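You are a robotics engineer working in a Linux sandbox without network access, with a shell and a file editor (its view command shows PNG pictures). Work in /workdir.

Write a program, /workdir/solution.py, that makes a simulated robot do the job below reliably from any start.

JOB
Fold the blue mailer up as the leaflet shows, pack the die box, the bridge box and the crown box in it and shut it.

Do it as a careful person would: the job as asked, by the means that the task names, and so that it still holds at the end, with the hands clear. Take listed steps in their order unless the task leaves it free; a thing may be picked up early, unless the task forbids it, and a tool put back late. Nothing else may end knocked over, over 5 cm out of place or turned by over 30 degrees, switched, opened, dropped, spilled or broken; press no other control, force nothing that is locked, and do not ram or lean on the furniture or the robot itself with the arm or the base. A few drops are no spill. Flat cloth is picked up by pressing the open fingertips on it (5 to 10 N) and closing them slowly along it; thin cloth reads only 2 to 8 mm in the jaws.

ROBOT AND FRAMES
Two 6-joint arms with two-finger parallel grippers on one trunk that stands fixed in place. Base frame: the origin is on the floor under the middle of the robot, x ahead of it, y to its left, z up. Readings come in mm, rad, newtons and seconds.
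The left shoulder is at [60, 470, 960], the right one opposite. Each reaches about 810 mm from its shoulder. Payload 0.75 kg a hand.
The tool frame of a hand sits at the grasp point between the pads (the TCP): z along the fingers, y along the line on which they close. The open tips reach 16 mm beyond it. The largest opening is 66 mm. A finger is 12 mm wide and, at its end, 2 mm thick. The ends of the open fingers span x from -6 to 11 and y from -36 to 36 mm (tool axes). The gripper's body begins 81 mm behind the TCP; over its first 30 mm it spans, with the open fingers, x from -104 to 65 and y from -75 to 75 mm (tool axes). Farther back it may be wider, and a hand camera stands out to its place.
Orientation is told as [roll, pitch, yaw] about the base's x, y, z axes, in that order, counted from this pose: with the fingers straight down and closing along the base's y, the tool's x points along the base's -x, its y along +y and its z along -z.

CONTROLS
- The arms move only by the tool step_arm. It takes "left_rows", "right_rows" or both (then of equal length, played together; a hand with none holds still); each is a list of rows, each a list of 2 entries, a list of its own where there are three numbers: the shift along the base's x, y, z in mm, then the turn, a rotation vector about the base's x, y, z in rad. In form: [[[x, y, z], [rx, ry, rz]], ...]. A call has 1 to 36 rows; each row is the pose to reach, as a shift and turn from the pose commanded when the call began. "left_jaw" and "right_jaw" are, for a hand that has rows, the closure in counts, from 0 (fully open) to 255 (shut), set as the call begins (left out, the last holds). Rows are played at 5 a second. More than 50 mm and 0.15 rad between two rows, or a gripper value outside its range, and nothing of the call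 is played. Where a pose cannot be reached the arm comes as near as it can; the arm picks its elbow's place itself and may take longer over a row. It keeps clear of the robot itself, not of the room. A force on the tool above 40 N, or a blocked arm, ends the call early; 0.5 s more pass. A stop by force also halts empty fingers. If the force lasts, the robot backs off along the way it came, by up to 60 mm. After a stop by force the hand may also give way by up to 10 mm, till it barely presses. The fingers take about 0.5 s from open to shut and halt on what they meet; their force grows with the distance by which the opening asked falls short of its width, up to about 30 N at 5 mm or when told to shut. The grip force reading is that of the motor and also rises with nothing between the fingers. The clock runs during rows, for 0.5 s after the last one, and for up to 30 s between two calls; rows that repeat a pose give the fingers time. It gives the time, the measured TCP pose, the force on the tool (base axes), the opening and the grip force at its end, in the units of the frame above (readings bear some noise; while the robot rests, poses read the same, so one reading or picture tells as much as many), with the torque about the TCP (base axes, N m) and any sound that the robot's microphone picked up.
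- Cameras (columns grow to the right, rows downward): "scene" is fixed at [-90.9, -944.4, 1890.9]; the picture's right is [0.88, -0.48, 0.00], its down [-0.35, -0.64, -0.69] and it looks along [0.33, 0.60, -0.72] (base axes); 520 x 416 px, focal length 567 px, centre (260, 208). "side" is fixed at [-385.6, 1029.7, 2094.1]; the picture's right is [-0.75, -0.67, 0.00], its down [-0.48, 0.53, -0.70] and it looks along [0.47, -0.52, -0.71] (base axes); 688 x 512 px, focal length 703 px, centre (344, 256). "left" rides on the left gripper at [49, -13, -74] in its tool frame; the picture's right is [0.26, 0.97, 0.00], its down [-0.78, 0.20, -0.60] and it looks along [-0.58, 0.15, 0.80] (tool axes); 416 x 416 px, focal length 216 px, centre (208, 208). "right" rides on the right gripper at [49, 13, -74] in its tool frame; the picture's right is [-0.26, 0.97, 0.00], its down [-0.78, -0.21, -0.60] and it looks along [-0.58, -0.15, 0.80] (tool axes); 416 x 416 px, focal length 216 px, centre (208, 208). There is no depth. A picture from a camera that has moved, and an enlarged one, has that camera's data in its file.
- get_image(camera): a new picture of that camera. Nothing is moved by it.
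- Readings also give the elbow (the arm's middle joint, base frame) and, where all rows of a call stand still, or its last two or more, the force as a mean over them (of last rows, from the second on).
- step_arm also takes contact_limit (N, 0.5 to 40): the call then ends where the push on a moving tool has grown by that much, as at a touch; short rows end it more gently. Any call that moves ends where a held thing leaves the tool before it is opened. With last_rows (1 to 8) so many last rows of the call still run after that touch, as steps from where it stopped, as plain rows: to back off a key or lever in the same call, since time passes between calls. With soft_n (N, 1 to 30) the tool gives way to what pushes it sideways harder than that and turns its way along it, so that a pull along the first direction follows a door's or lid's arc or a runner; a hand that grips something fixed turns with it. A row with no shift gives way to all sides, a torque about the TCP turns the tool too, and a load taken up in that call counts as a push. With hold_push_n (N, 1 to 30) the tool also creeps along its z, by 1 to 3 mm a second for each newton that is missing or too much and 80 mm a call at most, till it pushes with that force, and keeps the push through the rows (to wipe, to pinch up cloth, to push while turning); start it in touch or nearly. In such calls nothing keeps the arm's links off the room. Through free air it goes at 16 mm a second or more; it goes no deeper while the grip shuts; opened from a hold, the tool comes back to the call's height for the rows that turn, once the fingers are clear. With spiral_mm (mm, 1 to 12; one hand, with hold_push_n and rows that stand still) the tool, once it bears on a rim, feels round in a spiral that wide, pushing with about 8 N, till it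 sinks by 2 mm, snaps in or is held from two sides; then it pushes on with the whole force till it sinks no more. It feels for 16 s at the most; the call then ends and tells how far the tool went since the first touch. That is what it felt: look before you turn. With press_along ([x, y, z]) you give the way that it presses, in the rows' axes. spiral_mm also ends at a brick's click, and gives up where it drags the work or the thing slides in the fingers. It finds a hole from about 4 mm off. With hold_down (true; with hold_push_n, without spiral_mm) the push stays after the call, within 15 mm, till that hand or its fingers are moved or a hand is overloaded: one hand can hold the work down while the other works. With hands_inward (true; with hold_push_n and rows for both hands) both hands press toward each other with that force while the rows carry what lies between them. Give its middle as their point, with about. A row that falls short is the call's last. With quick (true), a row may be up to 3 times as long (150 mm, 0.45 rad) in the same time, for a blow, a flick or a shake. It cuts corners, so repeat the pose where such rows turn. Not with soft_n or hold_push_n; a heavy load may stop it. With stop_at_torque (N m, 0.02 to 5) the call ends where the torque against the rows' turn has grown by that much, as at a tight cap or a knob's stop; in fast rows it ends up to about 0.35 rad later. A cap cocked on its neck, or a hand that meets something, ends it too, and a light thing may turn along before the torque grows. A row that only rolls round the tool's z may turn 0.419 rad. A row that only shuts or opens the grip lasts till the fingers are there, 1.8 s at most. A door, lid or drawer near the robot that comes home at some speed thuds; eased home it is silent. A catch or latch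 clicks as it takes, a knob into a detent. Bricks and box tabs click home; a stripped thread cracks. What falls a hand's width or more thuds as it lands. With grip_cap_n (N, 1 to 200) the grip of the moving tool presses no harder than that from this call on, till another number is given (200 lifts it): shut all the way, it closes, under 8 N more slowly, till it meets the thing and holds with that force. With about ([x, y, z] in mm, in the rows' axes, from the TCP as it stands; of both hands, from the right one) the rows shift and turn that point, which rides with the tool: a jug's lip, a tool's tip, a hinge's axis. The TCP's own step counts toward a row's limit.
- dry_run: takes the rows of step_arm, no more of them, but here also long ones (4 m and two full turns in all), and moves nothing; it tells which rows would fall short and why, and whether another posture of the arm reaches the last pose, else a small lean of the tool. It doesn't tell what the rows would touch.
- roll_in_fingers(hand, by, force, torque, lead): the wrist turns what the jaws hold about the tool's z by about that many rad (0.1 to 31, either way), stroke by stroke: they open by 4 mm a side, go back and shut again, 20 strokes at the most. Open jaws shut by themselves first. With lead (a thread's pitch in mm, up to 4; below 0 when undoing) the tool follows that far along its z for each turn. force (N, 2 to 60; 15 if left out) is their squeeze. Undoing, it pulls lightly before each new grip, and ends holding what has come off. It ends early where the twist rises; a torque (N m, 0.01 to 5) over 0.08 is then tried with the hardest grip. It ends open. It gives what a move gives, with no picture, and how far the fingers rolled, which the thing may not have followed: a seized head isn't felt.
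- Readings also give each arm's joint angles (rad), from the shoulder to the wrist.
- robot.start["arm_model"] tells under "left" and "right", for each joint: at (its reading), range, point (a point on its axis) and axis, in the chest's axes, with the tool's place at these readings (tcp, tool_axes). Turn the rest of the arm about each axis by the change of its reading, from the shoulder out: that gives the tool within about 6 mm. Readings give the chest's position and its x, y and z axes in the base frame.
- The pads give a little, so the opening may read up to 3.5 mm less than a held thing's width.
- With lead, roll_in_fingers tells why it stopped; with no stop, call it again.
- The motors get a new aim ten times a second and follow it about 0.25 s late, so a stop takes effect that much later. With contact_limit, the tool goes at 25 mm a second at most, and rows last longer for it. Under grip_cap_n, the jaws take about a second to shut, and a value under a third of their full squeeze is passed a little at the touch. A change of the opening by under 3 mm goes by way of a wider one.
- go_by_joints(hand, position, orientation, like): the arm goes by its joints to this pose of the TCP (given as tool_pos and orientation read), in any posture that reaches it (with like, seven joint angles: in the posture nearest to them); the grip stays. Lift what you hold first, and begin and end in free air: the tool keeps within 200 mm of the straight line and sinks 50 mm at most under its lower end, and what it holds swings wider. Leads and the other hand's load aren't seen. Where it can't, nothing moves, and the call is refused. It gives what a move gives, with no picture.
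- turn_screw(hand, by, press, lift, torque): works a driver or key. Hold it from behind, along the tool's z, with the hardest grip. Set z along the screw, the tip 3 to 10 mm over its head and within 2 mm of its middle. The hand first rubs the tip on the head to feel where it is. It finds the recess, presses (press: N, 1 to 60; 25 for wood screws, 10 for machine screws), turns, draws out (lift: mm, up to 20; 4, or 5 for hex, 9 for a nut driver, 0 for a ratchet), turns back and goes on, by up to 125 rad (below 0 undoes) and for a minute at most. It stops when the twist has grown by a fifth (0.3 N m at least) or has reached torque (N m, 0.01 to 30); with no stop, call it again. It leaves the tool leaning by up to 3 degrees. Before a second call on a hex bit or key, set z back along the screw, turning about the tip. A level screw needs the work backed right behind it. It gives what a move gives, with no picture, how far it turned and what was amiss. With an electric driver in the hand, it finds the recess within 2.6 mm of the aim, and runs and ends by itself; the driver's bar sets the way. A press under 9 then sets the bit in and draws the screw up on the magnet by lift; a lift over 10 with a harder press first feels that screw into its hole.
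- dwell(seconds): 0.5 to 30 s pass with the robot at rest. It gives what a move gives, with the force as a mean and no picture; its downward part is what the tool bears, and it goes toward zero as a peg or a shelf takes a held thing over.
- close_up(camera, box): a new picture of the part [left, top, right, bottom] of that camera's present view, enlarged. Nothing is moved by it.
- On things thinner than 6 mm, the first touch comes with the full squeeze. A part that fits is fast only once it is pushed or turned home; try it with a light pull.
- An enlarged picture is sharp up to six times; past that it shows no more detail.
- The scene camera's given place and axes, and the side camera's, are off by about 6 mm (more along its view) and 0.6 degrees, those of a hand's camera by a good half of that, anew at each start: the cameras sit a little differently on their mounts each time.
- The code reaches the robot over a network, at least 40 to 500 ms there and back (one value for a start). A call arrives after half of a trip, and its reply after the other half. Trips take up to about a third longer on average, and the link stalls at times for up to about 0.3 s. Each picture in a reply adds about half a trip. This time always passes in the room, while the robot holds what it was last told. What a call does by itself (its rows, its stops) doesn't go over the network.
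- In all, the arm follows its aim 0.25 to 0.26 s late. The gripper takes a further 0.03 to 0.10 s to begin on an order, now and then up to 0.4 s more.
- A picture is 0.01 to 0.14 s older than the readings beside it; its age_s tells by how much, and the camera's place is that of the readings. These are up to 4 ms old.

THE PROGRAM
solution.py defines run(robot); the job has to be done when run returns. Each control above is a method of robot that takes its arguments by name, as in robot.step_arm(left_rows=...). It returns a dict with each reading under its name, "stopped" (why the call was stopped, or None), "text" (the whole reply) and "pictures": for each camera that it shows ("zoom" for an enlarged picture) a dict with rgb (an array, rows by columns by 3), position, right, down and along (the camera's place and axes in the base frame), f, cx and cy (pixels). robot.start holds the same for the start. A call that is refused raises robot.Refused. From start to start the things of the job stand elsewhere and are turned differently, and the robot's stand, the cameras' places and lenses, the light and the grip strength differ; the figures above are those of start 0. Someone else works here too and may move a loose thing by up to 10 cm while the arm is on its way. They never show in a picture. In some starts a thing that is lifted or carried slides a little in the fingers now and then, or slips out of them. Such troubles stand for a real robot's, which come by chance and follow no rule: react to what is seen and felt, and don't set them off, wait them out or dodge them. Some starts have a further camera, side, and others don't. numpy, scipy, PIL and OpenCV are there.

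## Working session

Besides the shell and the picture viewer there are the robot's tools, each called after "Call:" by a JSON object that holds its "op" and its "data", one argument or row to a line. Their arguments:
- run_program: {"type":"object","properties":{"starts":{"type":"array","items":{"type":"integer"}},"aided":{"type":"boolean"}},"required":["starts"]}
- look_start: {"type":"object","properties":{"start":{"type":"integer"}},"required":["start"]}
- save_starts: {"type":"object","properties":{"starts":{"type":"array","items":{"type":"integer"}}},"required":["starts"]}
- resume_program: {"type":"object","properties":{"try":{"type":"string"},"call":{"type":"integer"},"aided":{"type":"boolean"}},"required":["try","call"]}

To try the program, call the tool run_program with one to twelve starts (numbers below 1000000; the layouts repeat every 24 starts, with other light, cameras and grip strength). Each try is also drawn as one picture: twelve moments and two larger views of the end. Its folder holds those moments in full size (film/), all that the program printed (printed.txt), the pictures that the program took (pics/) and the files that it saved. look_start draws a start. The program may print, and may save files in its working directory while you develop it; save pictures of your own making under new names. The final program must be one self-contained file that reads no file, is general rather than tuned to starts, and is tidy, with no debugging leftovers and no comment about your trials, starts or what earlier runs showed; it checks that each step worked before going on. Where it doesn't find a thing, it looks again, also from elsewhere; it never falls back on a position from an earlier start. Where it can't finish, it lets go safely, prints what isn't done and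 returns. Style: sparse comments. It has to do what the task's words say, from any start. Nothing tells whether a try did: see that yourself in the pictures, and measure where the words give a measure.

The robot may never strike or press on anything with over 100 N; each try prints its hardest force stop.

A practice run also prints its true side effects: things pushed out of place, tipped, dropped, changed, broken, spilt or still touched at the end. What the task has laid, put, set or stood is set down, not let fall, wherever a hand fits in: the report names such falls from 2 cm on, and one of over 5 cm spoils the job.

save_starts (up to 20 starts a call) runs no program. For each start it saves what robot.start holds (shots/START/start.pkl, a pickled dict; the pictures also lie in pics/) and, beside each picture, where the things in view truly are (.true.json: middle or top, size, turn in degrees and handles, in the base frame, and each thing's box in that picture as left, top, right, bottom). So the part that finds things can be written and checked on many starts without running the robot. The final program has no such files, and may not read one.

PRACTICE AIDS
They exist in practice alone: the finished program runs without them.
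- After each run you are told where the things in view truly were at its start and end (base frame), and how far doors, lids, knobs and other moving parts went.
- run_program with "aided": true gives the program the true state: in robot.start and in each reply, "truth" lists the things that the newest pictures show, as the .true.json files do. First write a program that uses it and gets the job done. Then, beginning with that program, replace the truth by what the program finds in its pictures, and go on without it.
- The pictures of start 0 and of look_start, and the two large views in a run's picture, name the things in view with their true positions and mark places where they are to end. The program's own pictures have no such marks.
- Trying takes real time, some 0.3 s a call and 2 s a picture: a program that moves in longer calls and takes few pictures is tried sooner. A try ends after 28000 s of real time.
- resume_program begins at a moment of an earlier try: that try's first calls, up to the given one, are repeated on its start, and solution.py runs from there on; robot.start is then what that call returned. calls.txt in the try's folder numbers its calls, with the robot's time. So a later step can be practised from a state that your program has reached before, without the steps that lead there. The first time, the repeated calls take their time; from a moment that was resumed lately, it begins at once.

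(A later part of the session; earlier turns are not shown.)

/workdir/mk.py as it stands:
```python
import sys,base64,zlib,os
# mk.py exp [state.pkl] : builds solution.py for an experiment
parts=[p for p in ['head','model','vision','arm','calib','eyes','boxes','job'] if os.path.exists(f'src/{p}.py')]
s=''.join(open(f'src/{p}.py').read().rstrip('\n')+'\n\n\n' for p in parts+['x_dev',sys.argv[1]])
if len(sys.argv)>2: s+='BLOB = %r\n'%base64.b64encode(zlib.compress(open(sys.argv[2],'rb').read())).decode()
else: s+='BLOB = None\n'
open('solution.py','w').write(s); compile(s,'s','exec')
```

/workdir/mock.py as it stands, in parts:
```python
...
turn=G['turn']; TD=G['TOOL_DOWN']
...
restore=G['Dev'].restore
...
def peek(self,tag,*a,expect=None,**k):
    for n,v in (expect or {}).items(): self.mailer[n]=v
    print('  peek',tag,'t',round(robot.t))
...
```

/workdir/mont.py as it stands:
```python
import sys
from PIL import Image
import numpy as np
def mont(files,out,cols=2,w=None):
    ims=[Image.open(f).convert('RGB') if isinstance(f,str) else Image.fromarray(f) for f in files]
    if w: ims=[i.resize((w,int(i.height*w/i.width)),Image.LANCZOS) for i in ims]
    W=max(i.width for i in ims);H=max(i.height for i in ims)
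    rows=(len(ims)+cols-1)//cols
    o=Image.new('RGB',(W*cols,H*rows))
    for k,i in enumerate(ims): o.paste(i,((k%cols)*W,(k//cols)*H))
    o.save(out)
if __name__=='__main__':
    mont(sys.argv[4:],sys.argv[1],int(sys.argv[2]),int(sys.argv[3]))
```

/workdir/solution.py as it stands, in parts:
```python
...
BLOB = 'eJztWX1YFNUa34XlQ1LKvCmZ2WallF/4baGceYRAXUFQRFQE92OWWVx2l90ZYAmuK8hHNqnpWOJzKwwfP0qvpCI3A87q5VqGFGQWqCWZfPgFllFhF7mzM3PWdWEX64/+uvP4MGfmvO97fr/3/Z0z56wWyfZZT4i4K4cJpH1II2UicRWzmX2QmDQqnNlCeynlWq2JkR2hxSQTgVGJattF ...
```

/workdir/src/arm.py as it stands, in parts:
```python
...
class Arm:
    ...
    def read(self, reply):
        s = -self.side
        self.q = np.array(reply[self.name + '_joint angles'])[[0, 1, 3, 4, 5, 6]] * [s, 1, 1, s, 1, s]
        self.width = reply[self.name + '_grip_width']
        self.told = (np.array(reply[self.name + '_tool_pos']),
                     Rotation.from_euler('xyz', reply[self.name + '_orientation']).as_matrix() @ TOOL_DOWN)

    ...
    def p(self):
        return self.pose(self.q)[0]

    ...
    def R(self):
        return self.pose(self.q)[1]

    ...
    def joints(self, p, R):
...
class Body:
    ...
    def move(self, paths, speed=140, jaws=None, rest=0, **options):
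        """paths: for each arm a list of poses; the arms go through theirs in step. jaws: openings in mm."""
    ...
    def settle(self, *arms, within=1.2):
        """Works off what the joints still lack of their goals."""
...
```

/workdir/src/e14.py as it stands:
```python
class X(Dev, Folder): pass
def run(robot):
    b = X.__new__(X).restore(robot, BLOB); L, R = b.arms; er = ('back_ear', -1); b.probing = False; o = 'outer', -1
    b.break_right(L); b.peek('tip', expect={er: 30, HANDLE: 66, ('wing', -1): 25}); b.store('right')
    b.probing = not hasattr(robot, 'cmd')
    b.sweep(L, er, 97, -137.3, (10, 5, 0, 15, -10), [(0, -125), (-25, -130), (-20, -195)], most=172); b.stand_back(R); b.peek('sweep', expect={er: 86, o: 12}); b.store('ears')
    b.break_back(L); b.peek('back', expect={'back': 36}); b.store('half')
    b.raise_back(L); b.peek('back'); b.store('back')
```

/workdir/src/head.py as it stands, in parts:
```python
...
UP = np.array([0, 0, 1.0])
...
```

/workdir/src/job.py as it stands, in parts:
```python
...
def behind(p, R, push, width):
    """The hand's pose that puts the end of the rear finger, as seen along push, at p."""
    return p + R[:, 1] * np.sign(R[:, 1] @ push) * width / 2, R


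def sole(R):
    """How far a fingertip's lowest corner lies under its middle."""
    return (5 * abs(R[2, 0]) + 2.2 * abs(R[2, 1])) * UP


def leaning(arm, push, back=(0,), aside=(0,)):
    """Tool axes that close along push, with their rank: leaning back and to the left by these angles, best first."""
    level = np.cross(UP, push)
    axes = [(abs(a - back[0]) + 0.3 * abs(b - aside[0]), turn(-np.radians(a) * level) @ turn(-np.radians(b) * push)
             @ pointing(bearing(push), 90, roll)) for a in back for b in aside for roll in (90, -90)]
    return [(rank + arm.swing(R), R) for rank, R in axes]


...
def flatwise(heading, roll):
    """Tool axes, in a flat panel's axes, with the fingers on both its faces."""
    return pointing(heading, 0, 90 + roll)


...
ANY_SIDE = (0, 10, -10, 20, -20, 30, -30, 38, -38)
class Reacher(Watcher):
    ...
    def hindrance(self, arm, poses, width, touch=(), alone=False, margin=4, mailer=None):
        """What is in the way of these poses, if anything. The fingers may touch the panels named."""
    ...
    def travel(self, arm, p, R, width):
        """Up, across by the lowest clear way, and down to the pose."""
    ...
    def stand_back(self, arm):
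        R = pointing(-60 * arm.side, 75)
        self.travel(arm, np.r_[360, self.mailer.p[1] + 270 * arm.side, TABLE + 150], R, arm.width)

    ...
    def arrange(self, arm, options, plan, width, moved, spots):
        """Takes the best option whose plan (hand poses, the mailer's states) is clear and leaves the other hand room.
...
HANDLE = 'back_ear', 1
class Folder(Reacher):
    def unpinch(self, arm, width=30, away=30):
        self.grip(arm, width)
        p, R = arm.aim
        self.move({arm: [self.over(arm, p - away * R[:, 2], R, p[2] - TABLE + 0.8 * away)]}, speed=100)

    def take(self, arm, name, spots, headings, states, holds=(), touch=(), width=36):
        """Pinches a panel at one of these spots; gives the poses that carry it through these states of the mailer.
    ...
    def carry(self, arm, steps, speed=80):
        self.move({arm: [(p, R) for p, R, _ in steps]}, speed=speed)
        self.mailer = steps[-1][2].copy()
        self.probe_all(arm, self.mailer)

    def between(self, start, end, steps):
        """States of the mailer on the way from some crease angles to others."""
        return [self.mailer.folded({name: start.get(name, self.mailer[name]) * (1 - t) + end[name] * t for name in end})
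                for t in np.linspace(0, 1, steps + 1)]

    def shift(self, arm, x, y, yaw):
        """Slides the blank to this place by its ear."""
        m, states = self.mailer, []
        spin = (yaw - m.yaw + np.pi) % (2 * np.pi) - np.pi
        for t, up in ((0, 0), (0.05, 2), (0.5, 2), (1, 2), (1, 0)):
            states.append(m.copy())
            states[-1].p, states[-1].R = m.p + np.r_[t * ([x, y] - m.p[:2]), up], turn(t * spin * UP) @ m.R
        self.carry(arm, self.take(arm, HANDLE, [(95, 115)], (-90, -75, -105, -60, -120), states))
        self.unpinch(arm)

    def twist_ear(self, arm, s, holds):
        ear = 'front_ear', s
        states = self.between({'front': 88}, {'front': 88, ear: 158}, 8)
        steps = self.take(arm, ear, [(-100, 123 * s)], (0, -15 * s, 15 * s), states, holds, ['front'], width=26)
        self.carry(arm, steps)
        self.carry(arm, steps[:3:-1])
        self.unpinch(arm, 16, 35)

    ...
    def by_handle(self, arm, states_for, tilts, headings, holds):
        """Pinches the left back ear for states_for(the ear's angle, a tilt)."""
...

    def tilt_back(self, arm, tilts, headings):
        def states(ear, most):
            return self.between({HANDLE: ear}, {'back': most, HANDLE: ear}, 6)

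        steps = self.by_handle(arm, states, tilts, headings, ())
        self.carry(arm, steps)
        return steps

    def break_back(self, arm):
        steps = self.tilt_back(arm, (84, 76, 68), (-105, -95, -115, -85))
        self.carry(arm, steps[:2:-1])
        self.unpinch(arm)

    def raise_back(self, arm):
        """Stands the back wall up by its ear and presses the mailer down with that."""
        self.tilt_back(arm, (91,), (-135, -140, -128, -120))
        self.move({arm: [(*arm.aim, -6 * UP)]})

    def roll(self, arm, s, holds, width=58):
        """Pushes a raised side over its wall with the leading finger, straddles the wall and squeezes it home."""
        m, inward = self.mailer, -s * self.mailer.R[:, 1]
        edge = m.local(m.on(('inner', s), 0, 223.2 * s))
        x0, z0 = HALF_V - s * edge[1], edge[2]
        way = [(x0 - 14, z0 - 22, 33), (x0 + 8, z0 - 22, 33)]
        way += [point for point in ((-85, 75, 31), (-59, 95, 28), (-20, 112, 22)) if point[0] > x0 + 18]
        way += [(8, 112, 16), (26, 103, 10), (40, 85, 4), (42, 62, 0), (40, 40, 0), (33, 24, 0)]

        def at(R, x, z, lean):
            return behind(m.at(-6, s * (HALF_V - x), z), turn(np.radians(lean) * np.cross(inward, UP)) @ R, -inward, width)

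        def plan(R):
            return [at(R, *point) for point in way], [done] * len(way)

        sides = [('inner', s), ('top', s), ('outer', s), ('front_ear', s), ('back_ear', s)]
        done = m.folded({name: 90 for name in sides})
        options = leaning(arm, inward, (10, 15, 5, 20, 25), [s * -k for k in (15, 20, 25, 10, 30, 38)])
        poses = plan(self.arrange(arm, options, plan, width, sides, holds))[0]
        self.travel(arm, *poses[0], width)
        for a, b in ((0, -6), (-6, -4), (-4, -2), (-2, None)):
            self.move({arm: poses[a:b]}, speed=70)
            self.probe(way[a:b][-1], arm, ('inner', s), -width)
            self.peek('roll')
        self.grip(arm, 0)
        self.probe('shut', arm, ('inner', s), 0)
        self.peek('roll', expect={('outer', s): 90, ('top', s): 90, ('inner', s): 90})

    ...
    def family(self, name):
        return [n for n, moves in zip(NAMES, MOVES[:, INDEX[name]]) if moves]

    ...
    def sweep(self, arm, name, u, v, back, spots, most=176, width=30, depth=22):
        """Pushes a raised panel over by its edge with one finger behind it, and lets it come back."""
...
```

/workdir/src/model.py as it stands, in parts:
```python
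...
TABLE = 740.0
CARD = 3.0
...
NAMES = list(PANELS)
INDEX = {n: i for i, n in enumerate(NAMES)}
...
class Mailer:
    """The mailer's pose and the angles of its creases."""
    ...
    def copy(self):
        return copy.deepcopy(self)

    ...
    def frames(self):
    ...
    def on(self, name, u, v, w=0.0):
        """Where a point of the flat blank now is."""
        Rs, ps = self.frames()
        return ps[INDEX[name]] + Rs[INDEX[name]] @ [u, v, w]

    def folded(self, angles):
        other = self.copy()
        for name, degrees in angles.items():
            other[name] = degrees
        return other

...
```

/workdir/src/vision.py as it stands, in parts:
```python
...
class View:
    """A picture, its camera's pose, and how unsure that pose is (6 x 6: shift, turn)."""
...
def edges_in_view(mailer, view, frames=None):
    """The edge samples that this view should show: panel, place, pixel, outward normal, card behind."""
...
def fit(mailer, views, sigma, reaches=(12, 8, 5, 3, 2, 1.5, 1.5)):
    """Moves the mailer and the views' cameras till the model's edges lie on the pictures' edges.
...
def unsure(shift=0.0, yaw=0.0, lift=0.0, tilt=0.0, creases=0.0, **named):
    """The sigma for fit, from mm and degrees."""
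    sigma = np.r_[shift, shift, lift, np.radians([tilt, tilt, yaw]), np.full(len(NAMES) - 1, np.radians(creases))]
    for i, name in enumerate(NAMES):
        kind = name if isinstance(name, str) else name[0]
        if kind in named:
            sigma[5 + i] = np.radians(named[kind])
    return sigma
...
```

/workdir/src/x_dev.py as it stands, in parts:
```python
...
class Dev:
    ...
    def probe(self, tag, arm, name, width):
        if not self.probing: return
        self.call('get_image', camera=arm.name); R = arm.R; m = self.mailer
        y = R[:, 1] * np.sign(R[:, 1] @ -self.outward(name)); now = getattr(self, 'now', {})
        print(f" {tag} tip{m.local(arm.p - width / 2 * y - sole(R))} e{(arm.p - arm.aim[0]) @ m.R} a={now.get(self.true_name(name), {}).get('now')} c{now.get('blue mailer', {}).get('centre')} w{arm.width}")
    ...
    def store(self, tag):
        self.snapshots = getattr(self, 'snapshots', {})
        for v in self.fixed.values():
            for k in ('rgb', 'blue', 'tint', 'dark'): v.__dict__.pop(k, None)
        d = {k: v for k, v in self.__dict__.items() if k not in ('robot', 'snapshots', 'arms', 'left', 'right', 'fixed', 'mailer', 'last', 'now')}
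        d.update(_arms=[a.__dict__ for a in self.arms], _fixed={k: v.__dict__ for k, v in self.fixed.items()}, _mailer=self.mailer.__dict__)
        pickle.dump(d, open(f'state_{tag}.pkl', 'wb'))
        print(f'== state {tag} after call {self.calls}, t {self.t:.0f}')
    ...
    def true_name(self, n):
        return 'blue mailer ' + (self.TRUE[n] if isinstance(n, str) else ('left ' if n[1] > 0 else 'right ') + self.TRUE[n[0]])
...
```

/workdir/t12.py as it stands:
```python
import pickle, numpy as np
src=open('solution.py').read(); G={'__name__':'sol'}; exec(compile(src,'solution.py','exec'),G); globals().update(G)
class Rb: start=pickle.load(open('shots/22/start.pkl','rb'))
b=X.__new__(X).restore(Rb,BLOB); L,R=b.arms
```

Call:
{"op": "resume_program", "data": {
  "try": "045_start22",
  "call": 179,
  "aided": true
}}

```text
start 22: the program crashed; ended at 406 s after 25 calls; force stops 0; side effects: none; picture: runs/048_start22/film.png
truly, at the start (base frame, mm): blue mailer middle [374.0, 163.0, 741.0], turned -80.0 degrees; die box middle [587.0, -188.0, 755.0], turned -87.0 degrees; blue mailer inside top [378.0, 164.0, 743.0], turned -80.0 degrees; bridge box middle [502.0, -183.0, 754.0], turned -94.0 degrees; crown box middle [422.0, -178.0, 754.0], turned -100.0 degrees; blue mailer front wall middle [286.0, 148.0, 741.0], turned to 0.0 degrees (shut 90.0, open 0.0); blue mailer right front ear middle [306.0, 40.0, 741.0], turned to -0.0 degrees (shut 90.0, open 0.0); blue mailer right outer wall middle [395.0, 44.0, 741.0], turned to -0.0 degrees (shut 90.0, open 0.0); blue mailer right wall top middle [401.0, 9.0, 741.0], turned to 0.0 degrees (shut 90.0, open 0.0); blue mailer back wall middle [461.0, 179.0, 741.0], turned to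 0.0 degrees (shut 90.0, open 0.0); blue mailer left front ear middle [268.0, 256.0, 741.0], turned to -0.0 degrees (shut 90.0, open 0.0); blue mailer right back ear middle [479.0, 70.0, 741.0], turned to 0.0 degrees (shut 90.0, open 0.0); blue mailer left outer wall middle [353.0, 282.0, 741.0], turned to -0.0 degrees (shut 90.0, open 0.0); blue mailer right inner wall middle [407.0, -26.0, 741.0], turned to 0.0 degrees (shut 90.0, open 0.0); blue mailer left wall top middle [346.0, 318.0, 741.0], turned to 0.0 degrees (shut 90.0, open 0.0); blue mailer left back ear middle [441.0, 287.0, 741.0], turned to 0.0 degrees (shut 90.0, open 0.0)
truly, at the end (base frame, mm): blue mailer middle [399.0, 190.0, 742.0], turned -104.0 degrees; die box middle [587.0, -188.0, 755.0], turned -87.0 degrees; blue mailer inside top [403.0, 189.0, 743.0], turned -104.0 degrees; bridge box middle [502.0, -183.0, 754.0], turned -94.0 degrees; crown box middle [422.0, -178.0, 754.0], turned -100.0 degrees; blue mailer right back ear middle [463.0, 85.0, 767.0], turned to 88.5 degrees (shut 90.0, open 0.0); blue mailer right front ear middle [334.0, 114.0, 780.0], turned to 79.9 degrees (shut 90.0, open 0.0); blue mailer right wall top middle [361.0, 38.0, 751.0], turned to 1.0 degrees (shut 90.0, open 0.0); blue mailer right outer wall middle [370.0, 73.0, 746.0], turned to 8.1 degrees (shut 90.0, open 0.0); blue mailer right inner wall middle [353.0, 4.0, 757.0], turned to 0.4 degrees (shut 90.0, open 0.0); blue mailer right lid wing middle [546.0, 50.0, 751.0], turned to 21.8 degrees (shut 90.0, open 0.0); blue mailer back wall middle [486.0, 168.0, 742.0], turned to -0.0 degrees (shut 90.0, open 0.0); blue mailer lid middle [571.0, 146.0, 742.0], turned to 0.1 degrees (shut 90.0, open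 0.0); blue mailer front wall middle [333.0, 206.0, 771.0], turned to 68.4 degrees (shut 90.0, open 0.0); blue mailer left back ear middle [508.0, 260.0, 764.0], turned to 66.2 degrees (shut 90.0, open 0.0); blue mailer tuck flap middle [652.0, 126.0, 742.0], turned to -0.2 degrees (shut 90.0, open 0.0)
truly, parts that move: blue mailer front wall turns from 90 (shut) to 0 (open) degrees: 0 at the start, 0 to 68.5 on the way, 68.4 at the end; blue mailer right front ear turns from 90 (shut) to 0 (open) degrees: -0 at the start, -0 to 80 on the way, 79.9 at the end; blue mailer right outer wall turns from 90 (shut) to 0 (open) degrees: -0 at the start, -0.3 to 8.1 on the way, 8.1 at the end; blue mailer right wall top turns from 90 (shut) to 0 (open) degrees: 0 at the start, -0.4 to 1 on the way, 1 at the end; blue mailer back wall turns from 90 (shut) to 0 (open) degrees: 0 at the start, -0.1 to 1.8 on the way, -0 at the end; blue mailer left front ear turns from 90 (shut) to 0 (open) degrees: -0 at the start, -0 to 78.3 on the way, 78.3 at the end; blue mailer right back ear turns from 90 (shut) to 0 (open) degrees: 0 at the start, 0 to 166.7 on the way, 88.5 at the end; blue mailer left outer wall turns from 90 (shut) to 0 (open) degrees: -0 at the start, -0 to 0.3 on the way, 0.1 at the end
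     left z[0.26, -0.45, -0.85]>[0.21, 0.58, -0.79] x[-1.  -0.1 -0.2] other at[  25.  -112.     6.7] z[0.14, 0.48, -0.87] gap 36
   tip [398.0, 187.0, 742.0] -104.0 0 lbe=66 rbe=26 rfe=80
== state right after call 194, t 376
     left z[0.17, 0.17, -0.97]>[0.17, 0.17, -0.97] x[-1.   0.  -0.2] other at[ -25.  -130.     4.4] z[0.46, 0.34, -0.82] gap 36
Traceback (most recent call last):
  File "solution.py", line 1342, in run
    b.sweep(L, er, 97, -137.3, (10, 5, 0, 15, -10), [(0, -125), (-25, -130), (-20, -195)], most=172); b.stand_back(R); b.peek('sweep', expect={er: 86, o: 12}); b.store('ears')
                                                                                                      ~~~~~~~~~~~~^^^
  File "solution.py", line 943, in stand_back
    self.travel(arm, np.r_[360, self.mailer.p[1] + 270 * arm.side, TABLE + 150], R, arm.width)
    ~~~~~~~~~~~^^^^^^^^^^^^^^^^^^^^^^^^^^^^^^^^^^^^^^^^^^^^^^^^^^^^^^^^^^^^^^^^^^^^^^^^^^^^^^^
  File "solution.py", line 932, in travel
    return self.move({arm: [*ends, (p, R)]})
           ~~~~~~~~~^^^^^^^^^^^^^^^^^^^^^^^^
  File "solution.py", line 612, in move
    self.play(poses, options)
    ~~~~~~~~~^^^^^^^^^^^^^^^^
  File "solution.py", line 635, in play
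    raise Trouble(f"a move was cut short: {reply['stopped'] or short[0]}")
<run_path>.Trouble: a move was cut short: right hand out of reach, approached as far as the arm can
```

```bash
cd /workdir
python - <<'E'
s=open('src/job.py').read()
s=s.replace("    def roll(self, arm, s, holds, width=58):",'''    def scoop(self, arm, s, holds, width=58):
        """Gets one finger under a side's raised edge and pushes the side upright."""
        m, inward = self.mailer, -s * self.mailer.R[:, 1]
        inner, outer = ('inner', s), ('outer', s)
        edge = m.on(inner, 0, 223.2 * s, -CARD / 2)
        states = self.between({outer: m[outer] + 2}, {outer: 88}, 7)

        def plan(R):
            low = np.r_[edge[:2], max(TABLE + 2, edge[2] - 22)]
            under = (edge[2] - low[2]) * np.tan(np.arcsin(R[:, 2] @ inward / np.hypot(R[:, 2] @ inward, R[2, 2])) - 0.1)
            tips = [low - 12 * inward, low + (under + 2) * inward]
            tips += [state.on(inner, 0, (223.2 - min(under + 3 * k, 24)) * s, -CARD / 2) for k, state in enumerate(states)]
            return [behind(tip + sole(R), R, inward, width) for tip in tips], [m, m] + states

        options = leaning(arm, inward, (45, 40, 35), ANY_SIDE)
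        poses = plan(self.arrange(arm, options, plan, width, self.family(outer), holds))[0]
        self.travel(arm, *poses[0], width)
        self.settle(arm)
        for a, b in ((1, 2), (2, 5), (5, None)):
            self.move({arm: poses[a:b]}, speed=60)
            self.probe(b, arm, outer, width)
        self.move({arm: poses[:5:-1] + [(poses[6][0] - 50 * poses[6][1][:, 2], poses[6][1])]}, speed=100)

    def roll(self, arm, s, holds, width=58):''')
open('src/job.py','w').write(s)
open('src/e14.py','w').write('''class X(Dev, Folder): pass
def run(robot):
    b = X.__new__(X).restore(robot, BLOB); L, R = b.arms; er = ('back_ear', -1); b.probing = False; o = 'outer', -1
    b.sweep(L, er, 97, -137.3, (10, 5, 0, 15, -10), [(0, -125), (-25, -130), (-20, -195)], most=172); b.stand_back(L); b.stand_back(R); b.peek('sweep', expect={er: 86, o: 8}); b.store('ears')
    b.probing = not hasattr(robot, 'cmd')
    b.break_back(L); b.peek('back', expect={'back': 36}); b.store('half')
    b.raise_back(L); b.peek('back'); b.store('back')
    b.scoop(R, -1, None); b.peek('scoop', expect={o: 46}); b.store('scooped')
    b.roll(R, -1, None); b.store('rolled')
''')
E
python mk.py e14 runs/048_start22/state_right.pkl; time python mock.py 2>&1 | tail -22
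```

```text
       Counter({'the joints': 5, 'the table': 3})
  peek back t 46
  peek back t 57
     right z[-0.0, 0.71, -0.71]>[-0.0, 0.71, -0.71] x[-1. -0.  0.] other at[28.4 99.6 42. ] z[0.58, -0.3, -0.76] gap 101
  peek scoop t 71
       Counter({'the joints': 53, 'the platform': 7})
Traceback (most recent call last):
  File "/workdir/mock.py", line 74, in <module>
    G['run'](robot)
    ~~~~~~~~^^^^^^^
  File "solution.py", line 1368, in run
    b.roll(R, -1, None); b.store('rolled')
    ~~~~~~^^^^^^^^^^^^^
  File "solution.py", line 1185, in roll
    poses = plan(self.arrange(arm, options, plan, width, sides, holds))[0]
                 ~~~~~~~~~~~~^^^^^^^^^^^^^^^^^^^^^^^^^^^^^^^^^^^^^^^^^
  File "solution.py", line 1290, in arrange
    try: return super().arrange(*a)
                ~~~~~~~~~~~~~~~^^^^
  File "solution.py", line 1003, in arrange
    raise NoWay(f'the hands cannot get at the {moved[0]}')
sol.NoWay: the hands cannot get at the ('inner', -1)
real	0m5.597s
user	0m5.093s
sys	0m0.553s
```

```bash
cd /workdir && python - <<'E'
s=open('src/job.py').read()
a=s.index("    def shift(self"); b=s.index("    def twist_ear(")
s=s[:a]+'''    def slide(self, m, x, y, yaw):
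        """States of the mailer on the way to another place."""
        states, spin = [], (yaw - m.yaw + np.pi) % (2 * np.pi) - np.pi
        for t, up in ((0, 0), (0.05, 2), (0.5, 2), (1, 2), (1, 0)):
            states.append(m.copy())
            states[-1].p, states[-1].R = m.p + np.r_[t * ([x, y] - m.p[:2]), up], turn(t * spin * UP) @ m.R
        return states

    def shift(self, arm, *place):
        """Slides the blank to this place by its ear."""
        self.carry(arm, self.take(arm, HANDLE, [(95, 115)], (-90, -75, -105, -60, -120), self.slide(self.mailer, *place)))
        self.unpinch(arm)

'''+s[b:]
a=s.index("    def tilt_back(self"); b=s.index("    def scoop(")
s=s[:a]+'''    def break_back(self, arm, *place):
        def states(ear, most):
            up = self.between({HANDLE: ear}, {'back': most, HANDLE: ear}, 6)
            return up + up[5:3:-1] + self.slide(up[3], *place)

        self.carry(arm, self.by_handle(arm, states, (84, 76, 68), (-105, -95, -115, -85), ()))
        self.unpinch(arm)

    def raise_back(self, arm):
        """Stands the back wall up by its ear and presses the mailer down with that."""
        def states(ear, most):
            return self.between({HANDLE: ear}, {'back': most, HANDLE: ear}, 5)

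        self.carry(arm, self.by_handle(arm, states, (91,), (-135, -140, -128, -120), ()))
        self.move({arm: [(*arm.aim, -6 * UP)]})

'''+s[b:]
s=s.replace("""        way = [(x0 - 14, z0 - 22, 33), (x0 + 8, z0 - 22, 33)]
        way += [point for point in ((-85, 75, 31), (-59, 95, 28), (-20, 112, 22)) if point[0] > x0 + 18]
        way += [(8, 112, 16), (26, 103, 10), (40, 85, 4), (42, 62, 0), (40, 40, 0), (33, 24, 0)]
""","""        way = [(x0 - 18, z0 - 22, 25), (x0 + 4, z0 - 22, 25)]
        way += [point for point in ((-59, 95, 24), (-20, 112, 20)) if point[0] > x0 + 14]
        way += [(8, 112, 15), (26, 103, 10), (40, 85, 4), (42, 62, 0), (40, 40, 0), (33, 24, 0)]
""")
s=s.replace("leaning(arm, inward, (10, 15, 5, 20, 25), [s * -k for k in (15, 20, 25, 10, 30, 38)])","leaning(arm, inward, (3, 0, 7, 10), [s * -k for k in (12, 18, 6, 25, 32)])")
open('src/job.py','w').write(s)
open('src/e14.py','w').write('''class X(Dev, Folder): pass
def run(robot):
    b = X.__new__(X).restore(robot, BLOB); L, R = b.arms; er = ('back_ear', -1); b.probing = False; o = 'outer', -1
    b.sweep(L, er, 97, -137.3, (10, 5, 0, 15, -10), [(0, -125), (-25, -130), (-20, -195)], most=172); b.stand_back(L); b.stand_back(R); b.peek('sweep', expect={er: 86, o: 8}); b.store('ears')
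    b.probing = not hasattr(robot, 'cmd')
    b.scoop(R, -1, [(10, -20), (10, 10)]); b.peek('scoop', expect={o: 46}); b.store('scooped')
    b.break_back(L, 350, 130, 0); b.peek('back', expect={'back': 36}); b.store('half')
    b.raise_back(L); b.peek('back'); b.store('back')
    b.roll(R, -1, None); b.store('rolled')
''')
E
python mk.py e14 runs/048_start22/state_right.pkl; time python mock.py 2>&1 | tail -22
```

```text
     left z[0.17, 0.17, -0.97]>[0.17, 0.17, -0.97] x[-1.   0.  -0.2] other at[ -25.  -130.     4.4] z[0.46, 0.34, -0.82] gap 36
   MOCK call 198 hands 21 apart
   MOCK call 202 hands 17 apart
  peek sweep t 29
     right z[-0.5, 0.61, -0.61]>[-0.5, 0.61, -0.61] x[-0.9 -0.4  0.4] other at[10.  10.   3.3] z[0.08, -0.16, -0.98] gap 35
  peek scoop t 50
       Counter({'the joints': 6, 'the table': 2})
       Counter({'the joints': 5, 'the table': 3})
  peek back t 77
       Counter({'the joints': 8})
       Counter({'the joints': 8})
  peek back t 93
     right z[0.21, 0.41, -0.89]>[0.21, -0.0, -0.98] x[ 1.  -0.1  0.2] other at[ 35.8 108.7  42.1] z[0.47, -0.54, -0.7] gap 99
  peek roll t 100
  peek roll t 102
  peek roll t 104
  peek roll t 105
  peek roll t 106
real	0m7.754s
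user	0m7.262s
sys	0m0.671s
```

Call:
{"op": "resume_program", "data": {
  "try": "048_start22",
  "call": 194,
  "aided": true
}}

```text
start 22: the program crashed; ended at 502 s after 54 calls; force stops 0; side effects: case mailer left back ear is still touched; picture: runs/049_start22/film.png
truly, at the start (base frame, mm): blue mailer middle [374.0, 163.0, 741.0], turned -80.0 degrees; die box middle [587.0, -188.0, 755.0], turned -87.0 degrees; blue mailer inside top [378.0, 164.0, 743.0], turned -80.0 degrees; bridge box middle [502.0, -183.0, 754.0], turned -94.0 degrees; crown box middle [422.0, -178.0, 754.0], turned -100.0 degrees; blue mailer front wall middle [286.0, 148.0, 741.0], turned to 0.0 degrees (shut 90.0, open 0.0); blue mailer right front ear middle [306.0, 40.0, 741.0], turned to -0.0 degrees (shut 90.0, open 0.0); blue mailer right outer wall middle [395.0, 44.0, 741.0], turned to -0.0 degrees (shut 90.0, open 0.0); blue mailer right wall top middle [401.0, 9.0, 741.0], turned to 0.0 degrees (shut 90.0, open 0.0); blue mailer back wall middle [461.0, 179.0, 741.0], turned to 0.0 degrees (shut 90.0, open 0.0); blue mailer left front ear middle [268.0, 256.0, 741.0], turned to -0.0 degrees (shut 90.0, open 0.0); blue mailer right back ear middle [479.0, 70.0, 741.0], turned to 0.0 degrees (shut 90.0, open 0.0); blue mailer left outer wall middle [353.0, 282.0, 741.0], turned to -0.0 degrees (shut 90.0, open 0.0); blue mailer right inner wall middle [407.0, -26.0, 741.0], turned to 0.0 degrees (shut 90.0, open 0.0); blue mailer left wall top middle [346.0, 318.0, 741.0], turned to 0.0 degrees (shut 90.0, open 0.0); blue mailer left back ear middle [441.0, 287.0, 741.0], turned to 0.0 degrees (shut 90.0, open 0.0)
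truly, at the end (base frame, mm): blue mailer middle [330.0, 144.0, 741.0], turned -103.0 degrees; die box middle [587.0, -188.0, 755.0], turned -87.0 degrees; blue mailer inside top [334.0, 143.0, 743.0], turned -103.0 degrees; bridge box middle [502.0, -183.0, 754.0], turned -94.0 degrees; crown box middle [422.0, -178.0, 754.0], turned -100.0 degrees; blue mailer left back ear middle [393.0, 232.0, 775.0], turned to 53.2 degrees (shut 90.0, open 0.0); blue mailer left outer wall middle [358.0, 262.0, 742.0], turned to 0.4 degrees (shut 90.0, open 0.0); blue mailer left wall top middle [366.0, 297.0, 742.0], turned to 0.2 degrees (shut 90.0, open 0.0); blue mailer left front ear middle [306.0, 243.0, 780.0], turned to 78.3 degrees (shut 90.0, open 0.0); blue mailer left inner wall middle [375.0, 331.0, 742.0], turned to 0.2 degrees (shut 90.0, open 0.0); blue mailer left lid wing middle [422.0, 227.0, 861.0], turned to 0.2 degrees (shut 90.0, open 0.0); blue mailer back wall middle [389.0, 131.0, 774.0], turned to 83.1 degrees (shut 90.0, open 0.0); blue mailer front wall middle [263.0, 160.0, 771.0], turned to 66.8 degrees (shut 90.0, open 0.0); blue mailer lid middle [399.0, 128.0, 861.0], turned to 0.4 degrees (shut 90.0, open 0.0); blue mailer right inner wall middle [291.0, -24.0, 802.0], turned to 0.9 degrees (shut 90.0, open 0.0); blue mailer right lid wing middle [368.0, 33.0, 862.0], turned to 21.5 degrees (shut 90.0, open 0.0)
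truly, parts that move: blue mailer front wall turns from 90 (shut) to 0 (open) degrees: 0 at the start, 0 to 68.5 on the way, 66.8 at the end; blue mailer right front ear turns from 90 (shut) to 0 (open) degrees: -0 at the start, -0 to 86.7 on the way, 81.7 at the end; blue mailer right outer wall turns from 90 (shut) to 0 (open) degrees: -0 at the start, -0.3 to 83.8 on the way, 36.6 at the end; blue mailer right wall top turns from 90 (shut) to 0 (open) degrees: 0 at the start, -0.4 to 5.2 on the way, 0.8 at the end; blue mailer back wall turns from 90 (shut) to 0 (open) degrees: 0 at the start, -0.1 to 83.1 on the way, 83.1 at the end; blue mailer left front ear turns from 90 (shut) to 0 (open) degrees: -0 at the start, -0 to 78.3 on the way, 78.3 at the end; blue mailer right back ear turns from 90 (shut) to 0 (open) degrees: 0 at the start, 0 to 165.7 on the way, 88 at the end; blue mailer left outer wall turns from 90 (shut) to 0 (open) degrees: -0 at the start, -0 to 0.7 on the way, 0.4 at the end
     left z[0.17, 0.17, -0.97]>[0.17, 0.17, -0.97] x[-1.   0.  -0.2] other at[ -25.  -130.     4.4] z[0.46, 0.34, -0.82] gap 36
   sweep [400.0, 189.0, 742.0] -104.0 0 lfe=78 rfe=80 row=8 rwt=1
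== state ears after call 209, t 411
     right z[-0.0, 0.71, -0.71]>[-0.0, 0.71, -0.71] x[-1. -0.  0.] other at[10.  10.   2.8] z[0.24, -0.1, -0.97] gap 28
   scoop [400.0, 190.0, 741.0] -104.0 0 fw=67 lbe=66 lfe=78 rbe=88 rfe=82 riw=1 row=39 rwt=1
== state scooped after call 222, t 446
       Counter({'the joints': 6, 'the table': 2})
       Counter({'the joints': 5, 'the table': 3})
   back [352.0, 132.0, 741.0] -90.0 0 lbe=65 lfe=78 rbe=88 rfe=82 riw=1 row=37 rwt=1
== state half after call 236, t 474
       Counter({'the joints': 8})
       Counter({'the joints': 8})
   back [330.0, 144.0, 741.0] -103.0 0 bw=83 fw=67 lbe=53 lfe=78 rlw=22
== state back after call 248, t 499
       Counter({'the joints': 26, 'the platform': 14})
Traceback (most recent call last):
  File "solution.py", line 1369, in run
    b.roll(R, -1, None); b.store('rolled')
    ~~~~~~^^^^^^^^^^^^^
  File "solution.py", line 1186, in roll
    poses = plan(self.arrange(arm, options, plan, width, sides, holds))[0]
                 ~~~~~~~~~~~~^^^^^^^^^^^^^^^^^^^^^^^^^^^^^^^^^^^^^^^^^
  File "solution.py", line 1291, in arrange
    try: return super().arrange(*a)
                ~~~~~~~~~~~~~~~^^^^
  File "solution.py", line 1003, in arrange
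    raise NoWay(f'the hands cannot get at the {moved[0]}')
<run_path>.NoWay: the hands cannot get at the ('inner', -1)
```

```bash
cd /workdir && ls runs/049_start22; python mont.py /tmp/m.png 1 1900 $(ls runs/049_start22/z*_back.png)
```

```text
calls.txt
film
film.png
pics
printed.txt
solution.py
state_back.pkl
state_ears.pkl
state_half.pkl
state_scooped.pkl
v18_sweep.pkl
v19_scoop.pkl
v20_back.pkl
v21_back.pkl
z18_sweep.png
z19_scoop.png
z20_back.png
z21_back.png
```

View /tmp/m.png

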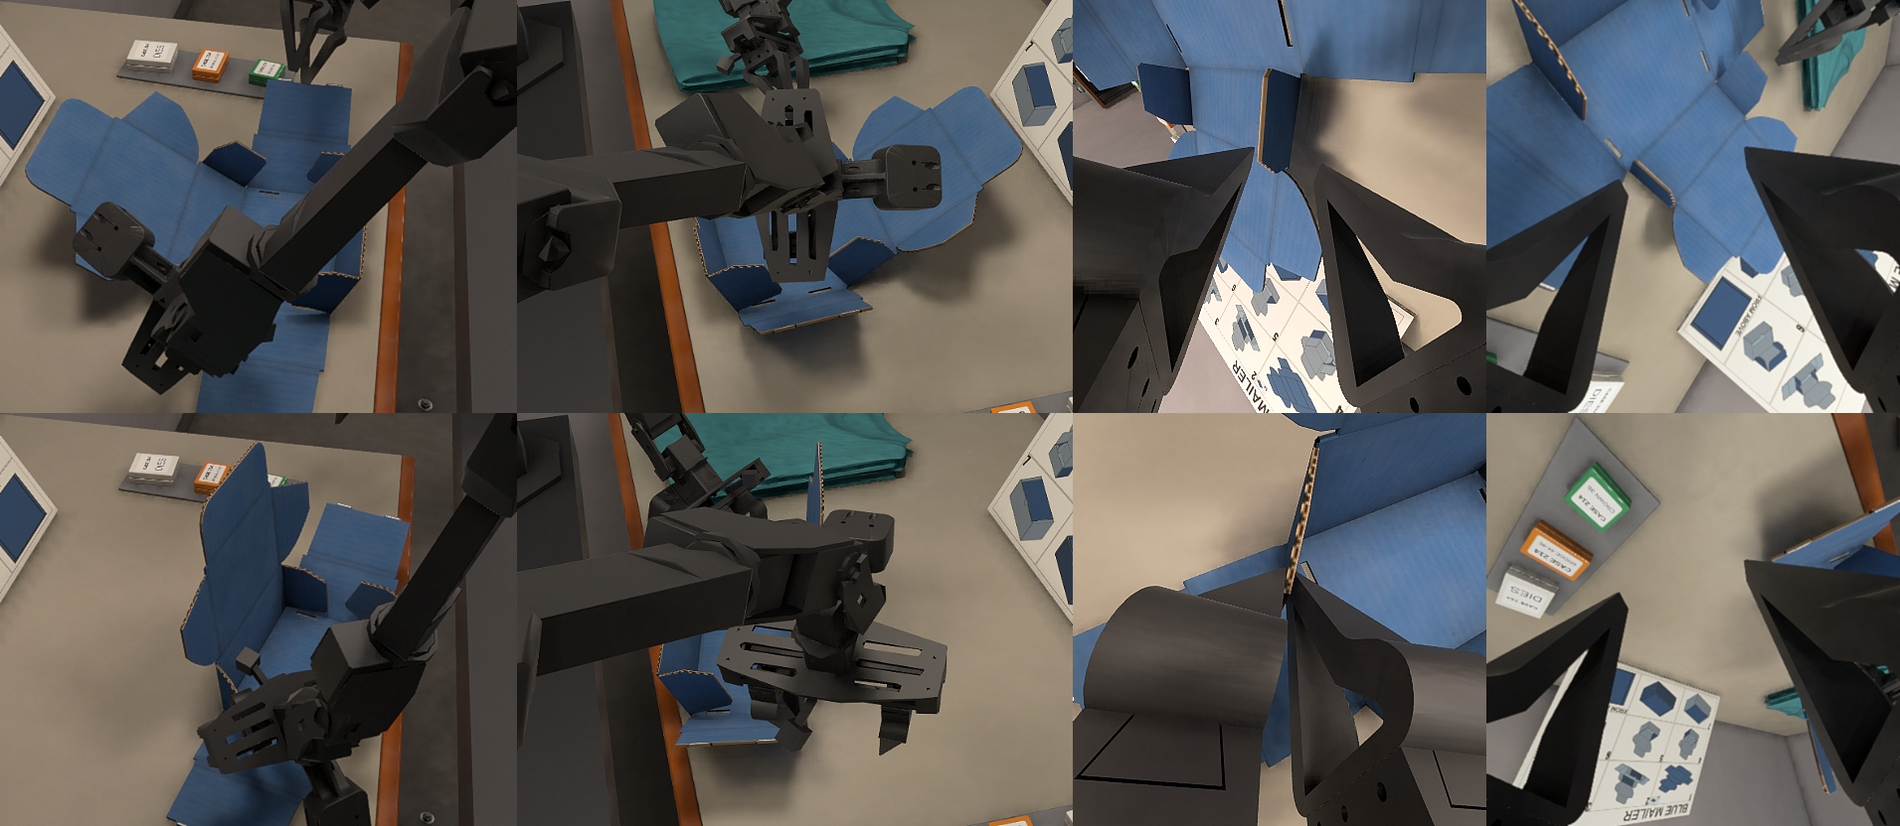

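```bash
cd /workdir
cat dev.py; cat > t13.py <<'E'
import glob,sys,time
exec(open('t12.py').read())
def load(f):
    d=pickle.load(open(f,'rb')); views={}
    for k,v in d['views'].items():
        w=View(dict(rgb=v['rgb'],f=v['f'],cx=v['cx'],cy=v['cy'],position=v['p'],right=v['R'][:,0],down=v['R'][:,1],along=v['R'][:,2])); w.cov=v['cov']; views[k]=w
    m=Mailer(0,0,0); m.__dict__.update(d['mailer']); m0=Mailer(0,0,0); m0.__dict__.update(d['before'])
    return d,views,m,m0
def overlay(m,v):
    im=v.rgb.copy()
    for p in edges_in_view(m,v)[2]: cv2.circle(im,tuple(np.round(p-.5).astype(int).tolist()),1,(255,255,0),-1)
    return cv2.resize(im,(im.shape[1]*416//im.shape[0],416))
if __name__=='__main__':
  rng=np.random.default_rng(0)
  for f in sorted(glob.glob('runs/04[4-9]_*/v*.pkl')):
    d,views,m,m0=load(f); out=[]
    known=[n for n in NAMES[1:] if b.true_name(n) in d['truth']]
    for k in range(3):
        t=m.copy(); t.p=t.p+np.r_[rng.normal(0,5,2),0]; t.R=turn([0,0,rng.normal(0,.04)])@t.R
        for n in NAMES[1:]:
            if m[n]>5: t[n]+=rng.normal(0,7)
        vs=[copy.copy(v) for v in views.values()]; t0=time.time()
        sig=unsure(8,4,creases=2); sig[6:]=np.where(m.angle[1:]>.09,.17,.035)
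        s=fit(t,vs,sig)
        e={str(n):round(t[n]-m[n]) for n in known if abs(t[n]-m[n])>2.5}
        out.append(f"{(t.p-m.p)[:2]} {np.degrees(t.yaw-m.yaw):.1f} {e}")
    print(f[5:8],f.split('/')[-1],*out,[f"{v.found.sum():.0f}/{v.expected.sum()}" for v in vs],f"{time.time()-t0:.1f}s back {t['back']:.0f}")
E
python t13.py
```

```text
import numpy as np, pickle, json, cv2, os
for f in ['head','model','vision','arm','calib','eyes','boxes','job']:
    if os.path.exists(f'src/{f}.py'): exec(open(f'src/{f}.py').read())
from mont import mont
np.set_printoptions(precision=2,suppress=True,linewidth=200)
def overlay(m,v,scale=1.5,gain=1.3):
    im=cv2.resize(np.clip(v.rgb*gain,0,255).astype('u1'),None,fx=scale,fy=scale,interpolation=cv2.INTER_CUBIC)
    panel,X,px,n,e=edges_in_view(m,v)
    for p,k in zip(px,e): cv2.circle(im,(int(p[0]*scale),int(p[1]*scale)),1,(255,255,0) if k else (255,0,0),-1)
    return im
```

```bash
cd /workdir && sed -i "s/globals().update(G)/G.pop('__name__'); globals().update(G)/" t12.py && python t13.py
```

```text
044 v09_tip.pkl [-0.4 -0.2] -0.5 {"('back_ear', 1)": -3} [-0.4 -0.1] -0.5 {"('back_ear', 1)": -3} [-0.4 -0.2] -0.5 {"('back_ear', 1)": -3} ['107/513', '430/546', '214/324', '204/482'] 0.2s back -0
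045 v10_sweep.pkl [0.2 1.3] -0.5 {} [0.4 1.8] -0.5 {} [0.2 1.2] -0.5 {} ['200/402', '321/519', '44/136', '62/247'] 0.2s back -0
045 v13_twist.pkl [-0.4  0.5] 0.2 {} [-0.4  0.5] 0.2 {} [-0.4  0.5] 0.2 {} ['152/442', '389/508', '87/254', '127/453'] 0.2s back -0
045 v16_twist.pkl [-0.3  0. ] 0.0 {"('front_ear', 1)": -4} [-0.4 -0. ] 0.0 {"('front_ear', 1)": -4} [-0.3 -0. ] 0.0 {"('front_ear', 1)": -4} ['270/479', '350/528', '162/339', '93/259'] 0.2s back -0
045 v19_tip.pkl [ 0.1 -0.3] -0.2 {"('front_ear', -1)": -13} [ 0.1 -0.3] -0.2 {"('front_ear', -1)": 3} [ 0.2 -0.2] -0.2 {"('back_ear', 1)": -3, "('front_ear', -1)": -13} ['139/471', '338/507', '192/325', '124/384'] 0.2s back 5
045 v20_sweep.pkl [-0.6  0.7] 0.3 {"('back_ear', 1)": 3} [-0.6  0.7] 0.3 {} [-0.6  0.7] 0.3 {} ['277/480', '350/513', '130/211', '92/215'] 0.2s back 6
045 v21_end.pkl [-1.1 -0. ] 0.2 {'front': 3, 'back': -4, "('back_ear', 1)": -5, "('front_ear', -1)": -15, "('top', -1)": 3} [-0.8 -0.1] 0.1 {'front': 6, 'back': -4, "('back_ear', 1)": -16, "('front_ear', -1)": 20, "('top', -1)": 3} [-0.8 -0.4] 0.3 {'front': 6, 'back': -4, "('back_ear', 1)": -3, "('front_ear', -1)": -6} ['240/445', '232/514', '136/211', '102/507'] 0.2s back 2
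047 v21_tip.pkl [-0.6  0.5] 0.1 {"('outer', -1)": -19} [-0.6  0.5] 0.1 {"('outer', -1)": -19} [-0.4 -0.1] 0.2 {} ['138/481', '313/529', '94/177', '184/348'] 0.2s back 2
048 v17_tip.pkl [0.2 0.4] -0.4 {} [0.2 0.5] -0.4 {} [0.2 0.5] -0.4 {} ['136/479', '361/529', '98/177', '63/241'] 0.2s back -0
049 v18_sweep.pkl [0.5 0.8] -0.3 {"('front_ear', 1)": -3, "('front_ear', -1)": -16} [0.5 1. ] -0.3 {} [0.5 0.7] -0.3 {"('front_ear', 1)": 5, "('front_ear', -1)": 8} ['114/485', '232/534', '189/493', '111/523'] 0.2s back -0
049 v19_scoop.pkl [-0.2  1.4] -0.4 {'front': -3, "('front_ear', 1)": -3, "('front_ear', -1)": -7} [-1.2 -0.7] -0.3 {"('front_ear', -1)": -7, "('outer', -1)": -6} [-0.4  1.4] -0.3 {"('front_ear', 1)": -5, "('front_ear', -1)": 5} ['240/501', '191/467', '56/215', '235/474'] 0.2s back -0
049 v20_back.pkl [-0.7  1.2] 0.6 {"('front_ear', 1)": -4, "('back_ear', 1)": -8, "('back_ear', -1)": -5} [-0.6  0.3] 0.5 {"('front_ear', 1)": 19} [-0.7  1.2] 0.6 {"('front_ear', 1)": -3, "('back_ear', 1)": -3} ['123/512', '166/523', '67/290', '113/370'] 0.3s back 43
049 v21_back.pkl [-0.8  0.5] -0.5 {"('front_ear', 1)": -9, "('back_ear', 1)": -6} [-0.7  1.2] -0.5 {"('front_ear', 1)": 5, "('back_ear', 1)": 7} [-0.9  0.5] -0.5 {"('front_ear', 1)": 9, "('back_ear', 1)": -6} ['199/523', '74/407', '42/154', '36/303'] 0.2s back 82
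```

```bash
cd /workdir && python mk.py e14 runs/049_start22/state_half.pkl && cat > /tmp/t.py <<'E'
exec(open('t12.py').read())
for (x,y,yaw) in ((350,130,0),(350,130,12),(370,115,-10),(375,110,10),(375,110,20)):
 b.mailer.p[:2]=x,y; b.mailer.R=turn([0,0,np.radians(yaw)]); print(x,y,yaw)
 for ear in (62,):
  for h in (-125,-135,-145,-155):
    o=[]
    for roll in (0,180):
        g=flatwise(h,roll); ms=[b.mailer.folded({HANDLE:ear,'back':a}) for a in np.linspace(40,91,4)]
        P=[(m.on(HANDLE,99,116),m.frames()[0][INDEX[HANDLE]]@g) for m in ms]
        q=np.unwrap([L.joints(*p) for p in P],axis=0)
        o+=[q[[0,-1],5].round(1),[b.hindrance(L,[p],6,[HANDLE],True,mailer=m) for p,m in zip(P[::3],ms[::3])]]
    print('  ',ear,h,'q4',q[:,3].round(1),'q5',q[:,4].round(2),*o)
E
python /tmp/t.py
```

```text
350 130 0
   62 -125 q4 [-0.6 -0.9 -3.2 -3.5] q5 [0.7 0.3 0.3 0.8] [-2.7  0.2] [None, 'the platform'] [0.4 3.3] [None, 'the joints']
   62 -135 q4 [-0.5 -0.5 -1.5 -3.5] q5 [0.9 0.5 0.1 0.5] [-2.8  0.3] [None, 'the platform'] [0.3 3.4] [None, "finger ('front_ear', 1)"]
   62 -145 q4 [-0.4 -0.4 -0.3  2.4] q5 [1.2 0.8 0.3 0.2] [-2.8 -5.7] [None, 'the joints'] [ 0.3 -2.5] [None, 'the joints']
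   62 -155 q4 [-0.4 -0.3 -0.2  0.6] q5 [1.4 1.  0.6 0.2] [-2.9 -3.9] ["body ('wing', 1)", 'the joints'] [ 0.2 -0.7] ['body tuck', 'the joints']
350 130 12
   62 -125 q4 [-0.6 -0.7 -3.8 -3.9] q5 [0.5 0.1 0.4 0.9] [-2.8  0.2] [None, 'the platform'] [0.3 3.4] [None, "finger ('front_ear', 1)"]
   62 -135 q4 [-0.5 -0.4  1.7  2.2] q5 [0.8 0.4 0.1 0.6] [-2.9 -5.9] [None, 'the platform'] [ 0.2 -2.7] [None, "finger ('front_ear', 1)"]
   62 -145 q4 [-0.5 -0.4  0.1  1.8] q5 [1.  0.6 0.2 0.4] [-2.9 -5.4] [None, 'the platform'] [ 0.2 -2.2] [None, None]
   62 -155 q4 [-0.5 -0.4 -0.1  0.9] q5 [1.2 0.9 0.5 0.3] [-3.  -4.5] ['the joints', "body ('wing', 1)"] [ 0.2 -1.3] ['body tuck', 'body tuck']
370 115 -10
   62 -125 q4 [-0.5 -0.8 -2.4 -3.1] q5 [0.8 0.4 0.3 0.7] [-2.6  0.1] [None, 'the joints'] [0.5 3.3] [None, 'the joints']
   62 -135 q4 [-0.4 -0.5 -1.  -3.1] q5 [1.1 0.7 0.2 0.4] [-2.7  0.1] [None, 'the joints'] [0.4 3.2] [None, 'the joints']
   62 -145 q4 [-0.4 -0.3 -0.4 -3. ] q5 [1.4 0.9 0.4 0.1] [-2.8  0. ] [None, 'the joints'] [0.3 3.1] [None, 'the joints']
   62 -155 q4 [-0.3 -0.3 -0.2 -0. ] q5 [1.6 1.2 0.7 0.2] [-2.8 -3. ] ["body ('wing', 1)", 'the joints'] [0.3 0.2] ['body tuck', 'the joints']
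375 110 10
   62 -125 q4 [-0.6 -0.5  2.5  2.4] q5 [0.6 0.2 0.3 0.8] [-2.9 -6. ] [None, 'the platform'] [ 0.2 -2.8] [None, "finger ('front_ear', 1)"]
   62 -135 q4 [-0.5 -0.4  1.2  2.3] q5 [0.8 0.4 0.1 0.5] [-2.9 -5.8] [None, 'the platform'] [ 0.2 -2.6] [None, "finger ('front_ear', 1)"]
   62 -145 q4 [-0.5 -0.4  0.   1.8] q5 [1.1 0.7 0.3 0.3] [-3.  -5.3] ['the joints', None] [ 0.2 -2.1] [None, None]
   62 -155 q4 [-0.4 -0.3 -0.1  0.8] q5 [1.3 1.  0.6 0.3] [-3.  -4.2] ['the joints', "body ('wing', 1)"] [ 0.1 -1. ] ['body tuck', 'body tuck']
375 110 20
   62 -125 q4 [-0.6  0.4  2.   2. ] q5 [0.5 0.1 0.4 0.8] [3.2 0.4] ['the joints', 'the platform'] [ 0.1 -2.7] [None, "finger ('front_ear', 1)"]
   62 -135 q4 [-0.5 -0.3  1.3  1.9] q5 [0.7 0.3 0.2 0.6] [3.2 0.6] ['the joints', 'the platform'] [ 0.1 -2.5] [None, "finger ('front_ear', 1)"]
   62 -145 q4 [-0.5 -0.3  0.3  1.5] q5 [1.  0.6 0.3 0.4] [3.2 1.1] ['the joints', 'the platform'] [ 0.1 -2. ] [None, None]
   62 -155 q4 [-0.5 -0.4 -0.   0.9] q5 [1.2 0.8 0.5 0.4] [3.2 1.7] ['the joints', "body ('wing', 1)"] [ 0.1 -1.4] ['body tuck', 'body tuck']
```

```bash
cd /workdir && python - <<'E'
s=open('src/job.py').read()
a=s.index("    def raise_back(self"); b=s.index("    def scoop(")
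s=s[:a]+'''    def raise_back(self, arm):
        """Stands the back wall up by the lid's wing; the lid's crease gives a little."""
        states = self.between({}, {'back': 91, 'lid': 13}, 5)
        self.carry(arm, self.take(arm, ('wing', 1), [(168, 112)], (-125, -115, -135, -105), states))
        self.move({arm: [(*arm.aim, -4 * UP)]})

'''+s[b:]
open('src/job.py','w').write(s)
open('src/e14.py','w').write('''class X(Dev, Folder): pass
def run(robot):
    b = X.__new__(X).restore(robot, BLOB); L, R = b.arms; o = 'outer', -1
    b.probing = not hasattr(robot, 'cmd'); b.mailer['back'] = 42
    b.raise_back(L); b.peek('back'); b.store('back')
    b.roll(R, -1, None); b.store('rolled')
''')
E
python mk.py e14 runs/049_start22/state_half.pkl; time python mock.py 2>&1 | tail -22
```

```text
  peek back t 15
       Counter({'the joints': 30, 'body tuck': 5, 'the platform': 4, 'body lid': 1})
Traceback (most recent call last):
  File "/workdir/mock.py", line 74, in <module>
    G['run'](robot)
    ~~~~~~~~^^^^^^^
  File "solution.py", line 1364, in run
    b.roll(R, -1, None); b.store('rolled')
    ~~~~~~^^^^^^^^^^^^^
  File "solution.py", line 1184, in roll
    poses = plan(self.arrange(arm, options, plan, width, sides, holds))[0]
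                 ~~~~~~~~~~~~^^^^^^^^^^^^^^^^^^^^^^^^^^^^^^^^^^^^^^^^^
  File "solution.py", line 1289, in arrange
    try: return super().arrange(*a)
                ~~~~~~~~~~~~~~~^^^^
  File "solution.py", line 1003, in arrange
    raise NoWay(f'the hands cannot get at the {moved[0]}')
sol.NoWay: the hands cannot get at the ('inner', -1)
real	0m4.984s
user	0m2.867s
sys	0m0.773s
```

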